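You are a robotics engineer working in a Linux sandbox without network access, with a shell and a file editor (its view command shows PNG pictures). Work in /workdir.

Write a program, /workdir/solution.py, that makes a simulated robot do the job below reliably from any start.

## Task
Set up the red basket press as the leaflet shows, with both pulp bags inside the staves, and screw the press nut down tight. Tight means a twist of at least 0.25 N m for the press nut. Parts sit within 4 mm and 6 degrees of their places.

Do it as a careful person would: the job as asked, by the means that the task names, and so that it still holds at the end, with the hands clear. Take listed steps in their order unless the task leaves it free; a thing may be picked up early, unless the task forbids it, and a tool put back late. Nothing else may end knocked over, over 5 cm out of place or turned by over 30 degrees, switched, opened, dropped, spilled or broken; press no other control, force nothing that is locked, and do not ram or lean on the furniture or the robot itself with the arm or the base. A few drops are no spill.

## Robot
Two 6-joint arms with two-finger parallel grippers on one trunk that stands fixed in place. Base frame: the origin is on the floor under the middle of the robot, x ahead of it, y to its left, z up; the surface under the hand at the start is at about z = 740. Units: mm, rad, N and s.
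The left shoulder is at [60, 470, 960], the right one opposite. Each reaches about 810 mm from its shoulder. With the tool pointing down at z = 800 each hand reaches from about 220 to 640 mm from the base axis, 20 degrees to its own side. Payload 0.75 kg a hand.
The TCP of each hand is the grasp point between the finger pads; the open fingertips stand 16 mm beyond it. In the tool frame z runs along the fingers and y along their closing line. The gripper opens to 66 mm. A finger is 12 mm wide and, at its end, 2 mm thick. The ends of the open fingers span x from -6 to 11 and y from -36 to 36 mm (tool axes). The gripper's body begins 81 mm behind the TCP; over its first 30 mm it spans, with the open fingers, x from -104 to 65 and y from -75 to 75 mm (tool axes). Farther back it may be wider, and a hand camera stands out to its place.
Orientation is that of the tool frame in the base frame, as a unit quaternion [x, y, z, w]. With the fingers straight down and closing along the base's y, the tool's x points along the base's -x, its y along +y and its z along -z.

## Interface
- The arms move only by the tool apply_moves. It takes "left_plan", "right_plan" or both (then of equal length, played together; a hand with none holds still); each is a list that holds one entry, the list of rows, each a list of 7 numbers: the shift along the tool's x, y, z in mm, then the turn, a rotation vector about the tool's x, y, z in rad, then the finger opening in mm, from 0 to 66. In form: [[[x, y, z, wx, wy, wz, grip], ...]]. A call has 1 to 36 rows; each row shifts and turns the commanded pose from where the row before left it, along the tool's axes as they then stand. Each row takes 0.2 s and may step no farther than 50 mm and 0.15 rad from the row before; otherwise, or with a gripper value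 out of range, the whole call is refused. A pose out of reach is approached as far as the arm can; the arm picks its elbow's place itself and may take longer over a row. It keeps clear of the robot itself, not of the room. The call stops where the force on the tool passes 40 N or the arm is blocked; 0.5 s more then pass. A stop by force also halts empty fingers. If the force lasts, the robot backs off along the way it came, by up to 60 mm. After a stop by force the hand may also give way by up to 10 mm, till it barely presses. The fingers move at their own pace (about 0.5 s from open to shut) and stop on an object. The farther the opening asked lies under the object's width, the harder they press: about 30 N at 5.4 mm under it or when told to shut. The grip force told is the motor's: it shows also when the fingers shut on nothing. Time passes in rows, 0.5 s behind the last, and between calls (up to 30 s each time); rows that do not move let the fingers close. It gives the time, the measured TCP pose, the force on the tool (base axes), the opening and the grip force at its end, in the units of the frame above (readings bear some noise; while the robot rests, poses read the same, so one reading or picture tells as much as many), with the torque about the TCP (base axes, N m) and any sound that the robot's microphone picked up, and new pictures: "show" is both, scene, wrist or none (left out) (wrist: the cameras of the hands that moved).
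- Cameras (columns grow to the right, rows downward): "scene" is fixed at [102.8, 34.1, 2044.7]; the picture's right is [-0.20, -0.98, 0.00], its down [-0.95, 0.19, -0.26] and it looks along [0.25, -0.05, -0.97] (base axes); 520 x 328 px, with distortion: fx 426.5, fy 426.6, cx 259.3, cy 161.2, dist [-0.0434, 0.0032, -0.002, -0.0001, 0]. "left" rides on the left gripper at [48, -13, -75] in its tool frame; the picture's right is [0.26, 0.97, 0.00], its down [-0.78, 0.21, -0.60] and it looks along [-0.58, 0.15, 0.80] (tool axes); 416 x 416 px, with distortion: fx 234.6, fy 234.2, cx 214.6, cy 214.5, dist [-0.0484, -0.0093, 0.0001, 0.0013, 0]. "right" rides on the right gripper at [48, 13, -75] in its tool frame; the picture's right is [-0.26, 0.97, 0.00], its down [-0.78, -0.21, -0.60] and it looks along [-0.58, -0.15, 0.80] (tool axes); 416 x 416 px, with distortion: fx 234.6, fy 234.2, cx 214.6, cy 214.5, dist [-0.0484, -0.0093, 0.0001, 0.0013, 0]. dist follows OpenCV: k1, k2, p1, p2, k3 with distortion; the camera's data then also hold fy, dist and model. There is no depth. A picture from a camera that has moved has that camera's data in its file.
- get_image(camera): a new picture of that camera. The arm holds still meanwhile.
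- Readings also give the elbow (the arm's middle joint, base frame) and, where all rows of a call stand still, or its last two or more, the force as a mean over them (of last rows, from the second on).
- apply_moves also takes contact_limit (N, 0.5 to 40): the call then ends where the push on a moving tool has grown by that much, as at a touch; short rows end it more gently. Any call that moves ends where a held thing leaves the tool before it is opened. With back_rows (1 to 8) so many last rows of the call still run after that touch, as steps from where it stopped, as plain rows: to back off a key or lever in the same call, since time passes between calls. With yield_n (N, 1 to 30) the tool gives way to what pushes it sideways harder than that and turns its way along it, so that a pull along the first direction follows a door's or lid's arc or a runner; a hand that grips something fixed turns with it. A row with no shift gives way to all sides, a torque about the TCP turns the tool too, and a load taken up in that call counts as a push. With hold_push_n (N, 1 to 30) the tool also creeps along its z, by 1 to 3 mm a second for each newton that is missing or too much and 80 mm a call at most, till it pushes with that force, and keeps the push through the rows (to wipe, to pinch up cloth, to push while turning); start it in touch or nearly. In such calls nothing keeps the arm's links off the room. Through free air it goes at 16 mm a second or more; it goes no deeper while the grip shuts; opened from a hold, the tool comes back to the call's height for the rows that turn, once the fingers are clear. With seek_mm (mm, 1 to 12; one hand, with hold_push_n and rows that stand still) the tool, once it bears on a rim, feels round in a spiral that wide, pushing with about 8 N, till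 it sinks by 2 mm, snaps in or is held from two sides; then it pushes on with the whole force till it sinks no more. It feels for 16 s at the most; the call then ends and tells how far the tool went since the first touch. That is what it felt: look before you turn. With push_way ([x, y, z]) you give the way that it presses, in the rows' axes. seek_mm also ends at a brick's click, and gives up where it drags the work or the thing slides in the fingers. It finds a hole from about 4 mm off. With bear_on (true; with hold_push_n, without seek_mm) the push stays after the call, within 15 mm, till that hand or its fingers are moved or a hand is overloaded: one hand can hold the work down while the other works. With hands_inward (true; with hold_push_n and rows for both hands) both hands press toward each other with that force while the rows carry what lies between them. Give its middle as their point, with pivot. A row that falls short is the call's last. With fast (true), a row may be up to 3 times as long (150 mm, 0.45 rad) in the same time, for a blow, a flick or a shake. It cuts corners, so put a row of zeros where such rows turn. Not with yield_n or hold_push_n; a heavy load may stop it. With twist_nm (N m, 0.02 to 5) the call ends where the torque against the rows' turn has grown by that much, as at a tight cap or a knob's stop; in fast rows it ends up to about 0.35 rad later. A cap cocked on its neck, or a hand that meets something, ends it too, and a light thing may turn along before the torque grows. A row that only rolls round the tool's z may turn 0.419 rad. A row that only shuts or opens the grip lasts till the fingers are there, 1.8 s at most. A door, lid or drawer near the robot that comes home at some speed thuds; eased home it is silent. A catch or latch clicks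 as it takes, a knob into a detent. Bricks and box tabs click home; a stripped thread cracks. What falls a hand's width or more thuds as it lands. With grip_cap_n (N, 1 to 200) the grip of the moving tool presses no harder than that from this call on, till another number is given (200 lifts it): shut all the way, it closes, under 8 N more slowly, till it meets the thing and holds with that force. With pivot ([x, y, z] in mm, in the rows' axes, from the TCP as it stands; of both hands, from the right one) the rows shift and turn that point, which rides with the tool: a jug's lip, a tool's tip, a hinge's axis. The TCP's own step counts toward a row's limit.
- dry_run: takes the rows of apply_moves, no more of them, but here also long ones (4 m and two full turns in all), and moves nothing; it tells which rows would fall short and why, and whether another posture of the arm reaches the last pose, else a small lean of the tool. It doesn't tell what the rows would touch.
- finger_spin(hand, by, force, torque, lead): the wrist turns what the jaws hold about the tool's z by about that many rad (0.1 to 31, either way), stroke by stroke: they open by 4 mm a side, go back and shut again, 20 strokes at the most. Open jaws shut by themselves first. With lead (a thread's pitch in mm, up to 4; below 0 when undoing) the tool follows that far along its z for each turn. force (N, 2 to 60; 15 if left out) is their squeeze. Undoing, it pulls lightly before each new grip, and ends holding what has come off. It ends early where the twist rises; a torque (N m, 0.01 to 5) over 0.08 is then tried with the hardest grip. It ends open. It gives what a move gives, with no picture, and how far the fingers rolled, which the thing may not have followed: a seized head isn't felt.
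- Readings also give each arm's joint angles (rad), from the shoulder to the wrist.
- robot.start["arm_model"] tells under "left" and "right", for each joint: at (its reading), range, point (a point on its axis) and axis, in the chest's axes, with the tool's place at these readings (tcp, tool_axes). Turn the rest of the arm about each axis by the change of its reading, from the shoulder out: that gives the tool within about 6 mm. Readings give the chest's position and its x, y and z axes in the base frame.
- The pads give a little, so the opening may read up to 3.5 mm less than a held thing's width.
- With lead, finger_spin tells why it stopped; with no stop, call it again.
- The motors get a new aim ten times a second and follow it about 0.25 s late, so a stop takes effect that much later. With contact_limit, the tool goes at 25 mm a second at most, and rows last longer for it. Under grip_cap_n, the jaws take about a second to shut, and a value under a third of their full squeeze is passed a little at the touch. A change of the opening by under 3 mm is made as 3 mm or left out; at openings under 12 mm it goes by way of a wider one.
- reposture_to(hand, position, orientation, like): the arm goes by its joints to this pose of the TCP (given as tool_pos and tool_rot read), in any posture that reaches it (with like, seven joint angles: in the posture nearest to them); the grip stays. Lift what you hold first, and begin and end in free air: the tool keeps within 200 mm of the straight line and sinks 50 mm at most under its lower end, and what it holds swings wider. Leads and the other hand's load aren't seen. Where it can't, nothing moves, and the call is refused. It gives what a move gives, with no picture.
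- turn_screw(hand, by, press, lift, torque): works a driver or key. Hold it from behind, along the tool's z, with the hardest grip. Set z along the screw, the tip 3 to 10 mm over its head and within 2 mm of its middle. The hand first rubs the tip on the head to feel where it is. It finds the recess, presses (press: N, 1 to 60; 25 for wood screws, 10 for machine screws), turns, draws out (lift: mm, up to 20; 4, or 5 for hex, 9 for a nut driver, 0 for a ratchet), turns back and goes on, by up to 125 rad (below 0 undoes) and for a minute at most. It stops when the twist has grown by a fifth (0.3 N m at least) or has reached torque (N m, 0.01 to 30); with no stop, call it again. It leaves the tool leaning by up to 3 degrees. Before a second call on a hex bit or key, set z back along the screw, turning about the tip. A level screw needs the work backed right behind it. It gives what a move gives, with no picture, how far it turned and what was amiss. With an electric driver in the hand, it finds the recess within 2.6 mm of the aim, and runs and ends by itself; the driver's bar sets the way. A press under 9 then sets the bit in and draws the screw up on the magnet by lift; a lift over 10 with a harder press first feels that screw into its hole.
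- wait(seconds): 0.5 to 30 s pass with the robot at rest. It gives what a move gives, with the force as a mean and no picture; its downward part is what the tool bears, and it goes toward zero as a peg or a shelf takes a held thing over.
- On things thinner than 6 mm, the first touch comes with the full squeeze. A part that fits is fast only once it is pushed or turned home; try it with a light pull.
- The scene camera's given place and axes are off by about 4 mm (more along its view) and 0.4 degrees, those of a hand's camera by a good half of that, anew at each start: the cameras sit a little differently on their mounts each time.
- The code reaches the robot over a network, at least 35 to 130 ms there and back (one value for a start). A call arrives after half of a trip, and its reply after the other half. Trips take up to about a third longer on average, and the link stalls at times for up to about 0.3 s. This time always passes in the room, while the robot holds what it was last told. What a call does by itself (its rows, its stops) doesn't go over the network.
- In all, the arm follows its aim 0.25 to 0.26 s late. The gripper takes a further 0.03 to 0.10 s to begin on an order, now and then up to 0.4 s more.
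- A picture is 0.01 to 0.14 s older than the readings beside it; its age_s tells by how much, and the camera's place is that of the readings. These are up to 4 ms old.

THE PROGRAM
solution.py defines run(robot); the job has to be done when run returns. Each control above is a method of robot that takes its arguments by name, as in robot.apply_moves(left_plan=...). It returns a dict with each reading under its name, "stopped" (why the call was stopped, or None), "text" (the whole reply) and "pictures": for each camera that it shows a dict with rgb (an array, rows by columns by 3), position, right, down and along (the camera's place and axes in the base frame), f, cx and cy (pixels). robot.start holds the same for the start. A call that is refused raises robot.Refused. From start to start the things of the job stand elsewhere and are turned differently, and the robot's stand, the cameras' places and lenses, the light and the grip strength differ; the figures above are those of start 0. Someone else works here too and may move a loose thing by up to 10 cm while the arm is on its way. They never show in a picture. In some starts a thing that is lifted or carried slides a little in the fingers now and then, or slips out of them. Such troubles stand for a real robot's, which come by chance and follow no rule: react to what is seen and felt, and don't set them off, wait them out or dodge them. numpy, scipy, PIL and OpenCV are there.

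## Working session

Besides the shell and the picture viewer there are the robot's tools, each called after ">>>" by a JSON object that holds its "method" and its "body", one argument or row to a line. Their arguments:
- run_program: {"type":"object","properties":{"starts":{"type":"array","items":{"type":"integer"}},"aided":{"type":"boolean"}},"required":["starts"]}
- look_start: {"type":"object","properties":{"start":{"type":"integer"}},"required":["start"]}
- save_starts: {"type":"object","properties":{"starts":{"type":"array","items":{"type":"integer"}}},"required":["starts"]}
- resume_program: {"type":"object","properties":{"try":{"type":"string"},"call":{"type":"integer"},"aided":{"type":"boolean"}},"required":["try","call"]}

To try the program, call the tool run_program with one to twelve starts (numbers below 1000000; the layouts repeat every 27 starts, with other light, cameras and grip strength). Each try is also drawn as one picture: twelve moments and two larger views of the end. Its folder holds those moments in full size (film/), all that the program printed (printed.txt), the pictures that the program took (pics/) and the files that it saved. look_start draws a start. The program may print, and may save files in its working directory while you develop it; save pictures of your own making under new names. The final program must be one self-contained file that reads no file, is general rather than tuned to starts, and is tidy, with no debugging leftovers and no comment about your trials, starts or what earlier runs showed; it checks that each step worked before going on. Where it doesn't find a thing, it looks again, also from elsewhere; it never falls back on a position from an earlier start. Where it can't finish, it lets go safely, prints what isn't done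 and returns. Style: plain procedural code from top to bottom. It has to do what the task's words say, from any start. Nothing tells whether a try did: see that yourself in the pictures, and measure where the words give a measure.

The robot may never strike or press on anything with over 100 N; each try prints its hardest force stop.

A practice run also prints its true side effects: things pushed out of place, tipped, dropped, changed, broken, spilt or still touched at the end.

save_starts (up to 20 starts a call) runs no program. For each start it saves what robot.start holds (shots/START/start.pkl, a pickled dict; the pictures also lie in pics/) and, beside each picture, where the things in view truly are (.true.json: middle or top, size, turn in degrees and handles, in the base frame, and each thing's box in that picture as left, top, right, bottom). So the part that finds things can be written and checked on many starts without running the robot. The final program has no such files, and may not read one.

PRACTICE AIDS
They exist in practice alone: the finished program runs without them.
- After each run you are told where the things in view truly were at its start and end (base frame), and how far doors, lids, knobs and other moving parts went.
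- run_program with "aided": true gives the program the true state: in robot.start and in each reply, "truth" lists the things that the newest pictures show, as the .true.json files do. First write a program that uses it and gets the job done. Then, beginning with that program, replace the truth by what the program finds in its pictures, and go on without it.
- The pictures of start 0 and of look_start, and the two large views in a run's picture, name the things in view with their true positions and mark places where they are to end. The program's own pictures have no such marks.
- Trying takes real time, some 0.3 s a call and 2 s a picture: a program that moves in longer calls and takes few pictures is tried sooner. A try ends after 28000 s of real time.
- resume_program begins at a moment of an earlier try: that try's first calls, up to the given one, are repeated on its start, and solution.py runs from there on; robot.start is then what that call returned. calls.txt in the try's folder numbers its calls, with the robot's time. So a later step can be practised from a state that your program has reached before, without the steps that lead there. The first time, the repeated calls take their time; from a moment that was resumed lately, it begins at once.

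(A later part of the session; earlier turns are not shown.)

View /workdir/tmp/m.png

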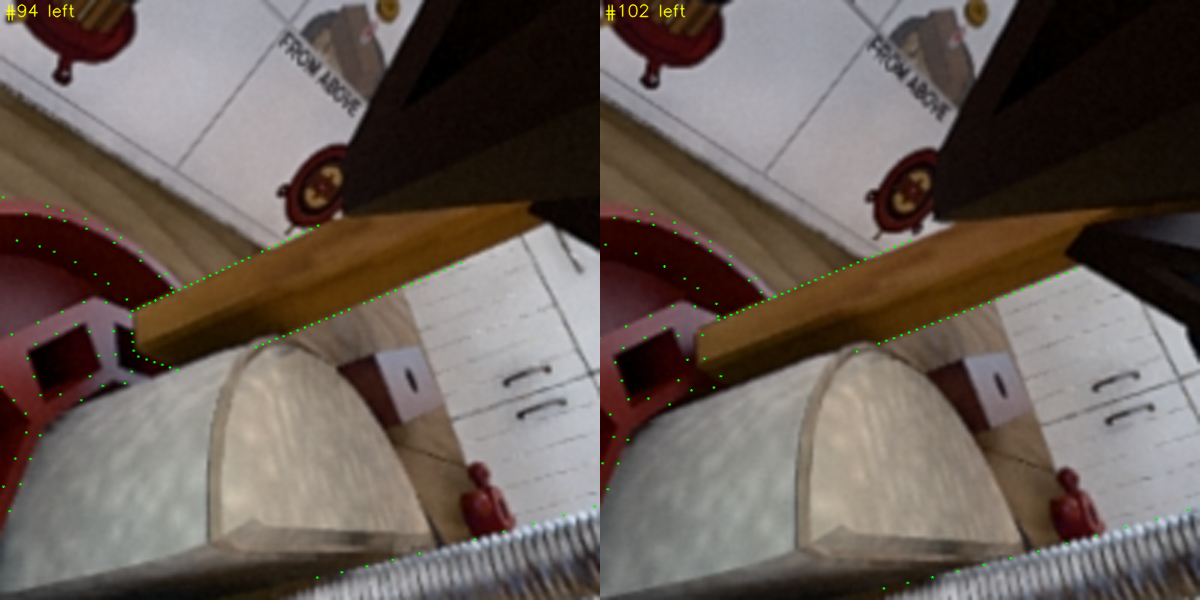

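```bash
cd /workdir; ls; ls dev dev/src runs ck; wc -l dev/src/*.py; cat dev/src/1_geometry.py dev/src/2_models.py
```

```text
dev
pics
runs
shots
solution.py
start0
tmp
dev:
ba.py
build.py
crop.py
dl.py
e2.py
e3.py
e4.py
ex.py
k0.py
k1.py
kin.py
lib.py
m1.py
m2.py
m3.py
m4.py
mesh.py
mont.py
mv.py
ov.py
parts.py
pf.py
src
t1.py
t2.py
t3.py
t4.py
t5.py
t6.py
trace.py
u1.py
u2.py
u3.py
u4.py
u5.py

dev/src:
1_geometry.py
2_models.py
3_vision.py
4_search.py
5_motion.py
6_survey.py
7_grips.py
8_handling.py
9_run.py

runs:
002_start1
004_start0
005_start0
006_start11
007_start22
007_start3
007_start4
008_start1
009_start1
009_start13
010_start1
011_start1
012_start1
012_start5
013_start1
014_start1
  144 dev/src/1_geometry.py
  202 dev/src/2_models.py
  356 dev/src/3_vision.py
  132 dev/src/4_search.py
  280 dev/src/5_motion.py
   47 dev/src/6_survey.py
  145 dev/src/7_grips.py
  104 dev/src/8_handling.py
    7 dev/src/9_run.py
 1417 total
"""Sets up the basket press: bags, staves, hoop, plate, block, washer and nut.

Every part has a mesh. The meshes are fitted to the edges in the pictures, and one Kalman filter keeps
the poses of the parts together with the errors of the arms and of the cameras. Grips and paths are
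chosen against that model, and each step is checked by sight or touch before the next one begins.
Units: mm, rad, N. Poses are 4 x 4 matrices; twists are (shift, turn) in the moving frame.
"""
import cv2
import numpy as np
from scipy.sparse.csgraph import dijkstra
from scipy.spatial.transform import Rotation

PI = np.pi
DEG = PI / 180
TABLE = 740.0
HANDS = ('left', 'right')
OTHER = {'left': 'right', 'right': 'left'}
RANDOM = np.random.default_rng(0)
norm = np.linalg.norm


class Trouble(Exception):
    """A step did not go as it should."""


def require(condition, complaint):
    if not condition:
        raise Trouble(complaint)


# ---------------------------------------------------------------- poses

def shift(x=0.0, y=0.0, z=0.0):
    p = np.stack(np.broadcast_arrays(x, y, z), -1)
    T = np.tile(np.eye(4), p.shape[:-1] + (1, 1))
    T[..., :3, 3] = p
    return T


def spin(axis, angle):
    """A turn about 'x', 'y' or 'z'."""
    i, j = {'x': (1, 2), 'y': (2, 0), 'z': (0, 1)}[axis]
    T = np.tile(np.eye(4), np.shape(angle) + (1, 1))
    T[..., i, i] = T[..., j, j] = np.cos(angle)
    T[..., j, i] = np.sin(angle)
    T[..., i, j] = -np.sin(angle)
    return T


def pose(rotation, position):
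    T = np.eye(4)
    T[:3, :3], T[:3, 3] = rotation, position
    return T


def inverse(T):
    return np.linalg.inv(T)


def apply(T, points):
    """Points (n x 3) moved by one pose, or by each of many."""
    return np.asarray(points, float) @ np.swapaxes(T[..., :3, :3], -1, -2) + (T[:3, 3] if T.ndim == 2 else T[..., None, :3, 3])


def from_twist(v):
    return pose(Rotation.from_rotvec(v[3:]).as_matrix(), v[:3])


def to_twist(T):
    return np.r_[T[:3, 3], Rotation.from_matrix(T[:3, :3]).as_rotvec()]


def adjoint(T):
    R = T[:3, :3]
    return np.block([[R, np.cross(T[:3, 3], R.T).T], [np.zeros((3, 3)), R]])


def unit(v):
    return v / (norm(v, axis=-1, keepdims=True) + 1e-12)


def yaw_of(T):
    return np.arctan2(T[1, 0], T[0, 0])


def wrap(angle, period=2 * PI):
    return (angle + period / 2) % period - period / 2


def pointing(heading, tilt):
    """The tool pointing down, its fingers leaning by tilt toward heading and closing across it."""
    return spin('z', heading) @ spin('y', PI - np.asarray(tilt))


def combinations(*values):
    return [a.ravel() for a in np.meshgrid(*values, indexing='ij')]


# ---------------------------------------------------------------- the arms

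SHOULDER = {'left': np.array([60.0, 470, 960]), 'right': np.array([60.0, -470, 960])}
AXES = 'zyyzyz'
LINKS = np.array([[0, 0, 0], [59.55, 0, 300], [0, 0, 200], [0, 0, 100], [0, 0, 104.75], [0, 0, 95.0]])
UPPER_ARM, FOREARM, WRIST = np.hypot(59.55, 300), 300.0, 199.75
CROOK = np.arctan2(59.55, 300)
LOWEST = np.array([-2.9, -1.5, CROOK + 0.2, -2.6, 0.2, -2.93])
HIGHEST = np.array([2.9, 1.205, 2.75, 2.6, 2.1, 2.93])


def link_poses(hand, q):
    """The frames of the six joints and of the TCP."""
    T, frames = shift(*SHOULDER[hand]), []
    for j in range(6):
        frames.append(T @ spin(AXES[j], q[..., j]))
        T = frames[-1] @ shift(*LINKS[j])
    return frames + [T]


def forward(hand, q):
    return link_poses(hand, q)[-1]


def jacobian(hand, q):
    """The TCP's twist for a turn of each joint."""
    frames = link_poses(hand, q)
    back = inverse(frames[-1])
    return np.stack([adjoint(back @ F)[:, 3 + 'xyz'.index(a)] for F, a in zip(frames, AXES)], 1)


def solve_joints(hand, T):
    """Joint angles for TCP poses, with the wrist bent downward; out of reach the elbow is straight."""
    w = T[..., :3, 3] - WRIST * T[..., :3, 2] - SHOULDER[hand]
    waist = np.arctan2(w[..., 1], w[..., 0])
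    bend = np.arccos(np.clip(((w * w).sum(-1) - UPPER_ARM ** 2 - FOREARM ** 2) / (2 * UPPER_ARM * FOREARM), -1, 1))
    shoulder = (np.arctan2(np.hypot(w[..., 0], w[..., 1]), w[..., 2]) - CROOK
                - np.arctan2(FOREARM * np.sin(bend), UPPER_ARM + FOREARM * np.cos(bend)))
    M = spin('y', -shoulder - bend - CROOK) @ spin('z', -waist) @ T
    return np.stack([waist, shoulder, bend + CROOK, np.arctan2(M[..., 1, 2], M[..., 0, 2]),
                     np.arccos(np.clip(M[..., 2, 2], -1, 1)), np.arctan2(M[..., 2, 1], -M[..., 2, 0])], -1)


def joint_room(q):
    """How far the joints stay inside their usable ranges."""
    return np.minimum(q - LOWEST, HIGHEST - q).min(-1)


# ---------------------------------------------------------------- meshes

def loft(loops):
    """Quads between closed loops that run anticlockwise, up the outside and in over the top."""
    a = np.array(loops, float)
    b = np.roll(a, -1, 1)
    return np.stack([a[:-1], b[:-1], b[1:], a[1:]], 2).reshape(-1, 4, 3)


def level(outline, z):
    return np.c_[outline, np.full(len(outline), z)]


def circle(r, n, phase=0.0):
    a = np.arange(n) * 2 * PI / n + phase
    return r * np.c_[np.cos(a), np.sin(a)]


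def rectangle(x0, x1, y0, y1):
    return np.array([[x1, y1], [x0, y1], [x0, y0], [x1, y0]], float)


def lathe(profile, n=32, phase=0.0):
    return loft([level(circle(r, n, phase), z) for r, z in profile])


def prism(outline, z0, z1):
    middle = outline * 0 + outline.mean(0)
    return loft([level(middle, z0), level(outline, z0), level(outline, z1), level(middle, z1)])


def box(x0, x1, y0, y1, z0, z1):
    return prism(rectangle(x0, x1, y0, y1), z0, z1)


def around(quads, n):
    return np.concatenate([apply(spin('z', 2 * PI * i / n), quads) for i in range(n)])


def normals(quads):
    return unit(np.cross(quads[:, 2] - quads[:, 0], quads[:, 3] - quads[:, 1]))


def mesh(*pieces):
    """Faces and edges from pieces: (quads, colours of tops and sides, how far their edges are trusted)."""
    quads = np.concatenate([p[0] for p in pieces])
    colours = np.concatenate([np.tile(np.array(p[1], float), (len(p[0]), 1, 1)) for p in pieces])
    colour = colours[:, 1] + (colours[:, 0] - colours[:, 1]) * np.maximum(normals(quads)[:, 2:], 0)
    trust = np.concatenate([np.full(len(p[0]), p[2]) for p in pieces])
    shared = {}
    for face, corners in enumerate(np.round(quads + 1e-4, 2)):
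        for k in range(4):
            a, b = tuple(corners[k]), tuple(corners[(k + 1) % 4])
            if a != b:
                shared.setdefault((min(a, b), max(a, b)), []).append(face)
    ends = np.array(list(shared))
    faces = np.array([(f[0], f[-1]) for f in shared.values()])
    sides = normals(quads)[faces]
    flat = np.where(faces[:, 0] == faces[:, 1], 0, (sides[:, 0] * sides[:, 1]).sum(1))
    keep = (flat < 0.9999) & (trust[faces].max(1) > 0)
    return dict(quads=quads, colour=colour, ends=ends[keep], sides=sides[keep], sharp=flat[keep] < 0.75,
                trust=trust[faces].max(1)[keep])


def merged(placed):
    """One mesh from (mesh, pose) pairs."""
    moved = [dict(m, quads=apply(T, m['quads']), ends=apply(T, m['ends']), sides=m['sides'] @ T[:3, :3].T) for m, T in placed]
    return {key: np.concatenate([m[key] for m in moved]) for key in moved[0]}


def slab(x0, x1, y0, y1, z0, z1, inner=-1e3, outer=1e3, lean=0.0):
    """A solid for clearance checks: a box, cut to the ring between two radii and leant about y."""
    return np.array([x0, y0, z0]), np.array([x1, y1, z1]), inner, outer, lean


def ring(inner, outer, z0, z1):
    return slab(-1e3, 1e3, -1e3, 1e3, z0, z1, inner or -1e3, outer)


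def surface_points(quads, spacing):
    """Points on the quads, about that far apart."""
    points = []
    for a, b, c, d in quads:
        u, v = combinations(*[np.linspace(0, 1, int(max(norm(p - q), norm(r - s)) / spacing * 1.5) + 2)
                              for p, q, r, s in ((a, b, d, c), (a, d, b, c))])
        points.append(np.c_[(1 - u) * (1 - v), u * (1 - v), u * v, (1 - u) * v] @ np.array([a, b, c, d]))
    points = np.concatenate(points)
    points = points[np.argsort(-norm(points - points.mean(0), axis=1))]
    return points[np.unique(np.round(points / spacing), axis=0, return_index=True)[1]]


# ---------------------------------------------------------------- the parts of the press

WOOD, BLACK = (150, 118, 85), (38, 38, 45)
RED, DULL_RED, BRIGHT_RED = ((165, 90, 82), (84, 19, 12)), ((108, 55, 51),) * 2, ((175, 88, 76), (115, 45, 30))
OAK, PINE, WALNUT = ((222, 156, 92), (134, 81, 22)), ((240, 190, 133), (175, 130, 78)), ((81, 48, 27), (61, 30, 7))
IRON, BRASS, STEEL = ((86, 80, 78), (38, 25, 16)), ((252, 178, 55), (152, 100, 27)), ((200, 188, 178),) * 2
CLOTH, VARNISH = ((245, 218, 172), (195, 170, 140)), ((150, 110, 88), (66, 36, 9))
PAPER, HOLE, SEAM = ((232, 215, 199),) * 2, ((48, 13, 9),) * 2, ((165, 130, 90),) * 2
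FLOOR, RIM, SOCKET_RADIUS, SPINDLE_TOP = 30.0, 56.0, 56.3, 190.0
STAVE_LENGTH, BAG_HEIGHT, LEAFLET_LEAN = 110.0, 70.0, 0.497
RACK_SLOTS = shift(*combinations(66 * np.arange(-1.5, 2), 50.0 * np.arange(-1, 2), [8.0]))


def base_mesh():
    corner, t = 1 / np.cos(PI / 12), np.tan(PI / 12)
    cell = np.array([[65.4, 65.4 * t], [47.7, 47.7 * t], [47.7, -47.7 * t], [65.4, -65.4 * t]])
    socket = rectangle(SOCKET_RADIUS - 5.45, SOCKET_RADIUS + 5.45, -11.1, 11.1)
    return mesh((lathe([(95.8, 28.5), (95.8, 45.3), (92.7, 45.3), (92.7, FLOOR)], 48), RED, 1),
                (lathe([(92.7, FLOOR), (0, FLOOR)], 48), DULL_RED, 0),
                (lathe([(65.4 * corner, FLOOR), (65.4 * corner, RIM)], 12, PI / 12), RED, 1),
                (lathe([(47.7 * corner, RIM), (47.7 * corner, FLOOR)], 12, PI / 12), RED, 1),
                (around(loft([level(cell, RIM), level(socket, RIM)]), 12), RED, 1),
                (around(loft([level(socket, RIM), level(socket, FLOOR)]), 12), HOLE, 1),
                (box(-4.4, 4.4, -47.7, 47.7, FLOOR, 42), RED, 0.3),
                (lathe([(5.9, 42), (5.9, SPINDLE_TOP), (0, SPINDLE_TOP)], 24), STEEL, 0.5),
                (around(lathe([(6, 4), (6, 7), (0, 7)], 6) + [117, 0, 0], 3), STEEL, 0.1),
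                (around(lathe([(14, 0), (14, 4), (0, 4)], 8) + [117, 0, 0], 3), DULL_RED, 0))


def bag_mesh():
    a = np.linspace(-1, 1, 17) * np.arccos(8.5 / 45.4)
    outline = 45.4 * np.c_[np.cos(a), np.sin(a)] - [26.7, 0]
    foot = [(0, 0), (0.8, 0), (0.95, 2.5), (0.95, 4.5), (1, 12)]
    loops = [level(outline * size + [26.7, 0], z) for size, z in foot + [(size, BAG_HEIGHT - z) for size, z in foot[::-1]]]
    return mesh(*[(loft(loops[a:b + 1]), colours, 0.5) for a, b, colours in
                  ((0, 2, CLOTH), (2, 3, SEAM), (3, 6, CLOTH), (6, 7, SEAM), (7, 9, CLOTH))])


def bore(r, height, colours=HOLE):
    return lathe([(r, height), (r, 0)], 24), colours, 1


def nut_mesh():
    ball = lathe([(6.8 * np.sin(t), -6.8 * np.cos(t)) for t in np.linspace(0, PI, 7)], 12) + [23.5, 0, 0]
    neck = apply(spin('y', PI / 2), lathe([(5, 13), (5, 23.5)], 10))
    return mesh((lathe([(6.5, 0), (14, 0), (14, 22), (6.5, 22)], 24), BRIGHT_RED, 1), bore(6.5, 22),
                (around(np.concatenate([ball, neck]) + [0, 0, 13.7], 4), BRIGHT_RED, 1))


# For each kind: its mesh, its solids and the turn about z that leaves it the same (0: any).
KINDS = {
    'base': (base_mesh(), [ring(0, 96, 0, FLOOR), ring(92, 96, 0, 46), ring(47.5, 67, 0, RIM), ring(0, 6, 0, SPINDLE_TOP),
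                           slab(-4.5, 4.5, -48, 48, 0, 42), ring(0, 131, 0, 9), slab(-120, -90, -6, 6, 20, 40)], 2 * PI),
    'bag': (bag_mesh(), [slab(8.2, 46, -46, 46, 0, BAG_HEIGHT, outer=45.2)], 2 * PI),
    'stave': (mesh((box(-5, 5, -10.5, 10.5, 0, STAVE_LENGTH), OAK, 1)), [slab(-5, 5, -10.5, 10.5, 0, STAVE_LENGTH)], PI),
    'hoop': (mesh((lathe([(68, 0), (68, 22), (53.6, 22), (53.6, 19)], 48), IRON, 1),
                  (lathe([(53.6, 19), (64, 19), (64, 0), (68, 0)], 48), IRON, 0)),
             [ring(64, 68, 0, 22), ring(53.6, 68, 19, 22)], 0),
    'plate': (mesh((lathe([(6.7, 0), (45, 0), (45, 14), (20, 14), (20, 50), (6.7, 50)], 36), PINE, 1), bore(6.7, 50, WALNUT)),
              [ring(0, 45, 0, 14), ring(0, 20, 0, 50)], 0),
    'block': (mesh((box(-18, 18, -44, 44, 0, 24), VARNISH, 1), (lathe([(6.8, 24.05), (0, 24.05)], 20), HOLE, 1)),
              [slab(-18, 18, -44, 44, 0, 24)], PI),
    'washer': (mesh((lathe([(6.5, 0), (17, 0), (17, 6), (6.5, 6)]), BRASS, 1), bore(6.5, 6, WALNUT)),
               [ring(0, 17, 0, 6)], 0),
    'stand': (mesh((box(-20, 20, -20, 20, 0, 6), WALNUT, 1), (lathe([(9, 6), (9, 16), (0, 16)], 12), WALNUT, 0)),
              [ring(0, 28, 0, 6), ring(0, 9, 0, 16)], PI / 2),
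    'nut': (nut_mesh(), [ring(0, 14, 0, 22), slab(-30.3, 30.3, -6.8, 6.8, 7, 20.5), slab(-6.8, 6.8, -30.3, 30.3, 7, 20.5)], PI / 2),
    'rack': (mesh((box(-114.5, 114.5, -77.5, 77.5, 0, 8), WALNUT, 0.2),
                  *[(box(x - 15.5, x + 15.5, -77.5, 77.5, 8, 30), WALNUT, 0.2) for x in 66 * np.arange(-1.5, 2)]),
             [slab(-115, 115, -78, 78, 0, 30)], PI),
    'leaflet': (mesh((apply(spin('y', LEAFLET_LEAN), box(0, 2, -210, 210, 0, 304)), PAPER, 0.3)),
                [slab(0, 6, -212, 212, 0, 306, lean=LEAFLET_LEAN), slab(0, 185, -212, 212, 0, 4)], 2 * PI),
}
KINDS = {kind: dict(zip(('mesh', 'solids', 'period'), entry)) for kind, entry in KINDS.items()}
for entry in KINDS.values():
    corners = entry['mesh']['quads'].reshape(-1, 3)
    entry['middle'] = (corners.min(0) + corners.max(0)) / 2
    entry['radius'] = norm(corners - entry['middle'], axis=1).max()


# ---------------------------------------------------------------- the shape of the hands

# Cross-sections of a finger: z, x from, x to, and y from, y to beyond half the opening.
FINGER = np.array([[-81, -20, 20, 7, 30], [-60, -18, 26, 7, 27], [-51, -17, 31, 6, 27], [-43, -15, 29, 5.5, 26],
                   [-39, -14, 24, 5, 24], [-8, -6, 17, 2, 11], [16, 2.5, 12, 0, 2.5]])
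PAD = np.array([5.0, 0, 7])
FINGER_POINTS = surface_points(loft([level(rectangle(*s[1:]), s[0]) for s in FINGER[4:]]), 6)
FINGER_ROOTS = np.array([[x, 17, z, 12] for x, z in ((-6, -48), (6, -48), (19, -50), (-8, -70), (10, -70))])
HAND_BALLS = np.array([[x, y, -97, 19] for x in (-14, 8) for y in np.linspace(-58, 58, 6)]
                      + [[-50, 0, -110, 20], [-80, -9, -112, 26], [-80, 9, -112, 26], [0, 0, -135, 38], [0, 0, -170, 34],
                         [0, 0, -200, 34], [30, 0, -100, 14]], float)
CAMERA_BALL = {'left': [53, -14, -83, 17], 'right': [53, 14, -83, 17]}


def hand_balls(hand, gap):
    """Centres (in the tool frame, for one opening or many) and radii of balls that cover the hand."""
    finger = np.r_[np.c_[FINGER_POINTS, np.zeros(len(FINGER_POINTS))], FINGER_ROOTS]
    balls = np.r_[finger, finger * [1, -1, 1, 1], HAND_BALLS, [CAMERA_BALL[hand]]]
    side = np.r_[np.repeat([0.5, -0.5], len(finger)), np.zeros(len(HAND_BALLS) + 1)]
    return balls[:, :3] + np.multiply.outer(gap, side)[..., None] * [0, 1, 0], balls[:, 3]


def hand_quads(gap):
    """What a hand hides from a camera, a little oversize."""
    sections = FINGER + [0, -1.2, 1.2, -1.2, 1.2] + np.r_[np.zeros((6, 5)), [[1.5, 0, 0, 0, 0]]]
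    fingers = [loft([level(rectangle(x0, x1, *sorted((side * (gap / 2 + y0), side * (gap / 2 + y1)))), z)
                     for z, x0, x1, y0, y1 in sections]) for side in (1, -1)]
    return np.concatenate(fingers + [box(-32, 26, -75, 75, -113, -82), box(-104, -32, -24, 24, -135, -88),
                                     box(-30, 30, -35, 35, -215, -113), box(26, 66, -28, 28, -110, -84)])ls: cannot access 'ck': No such file or directory
```

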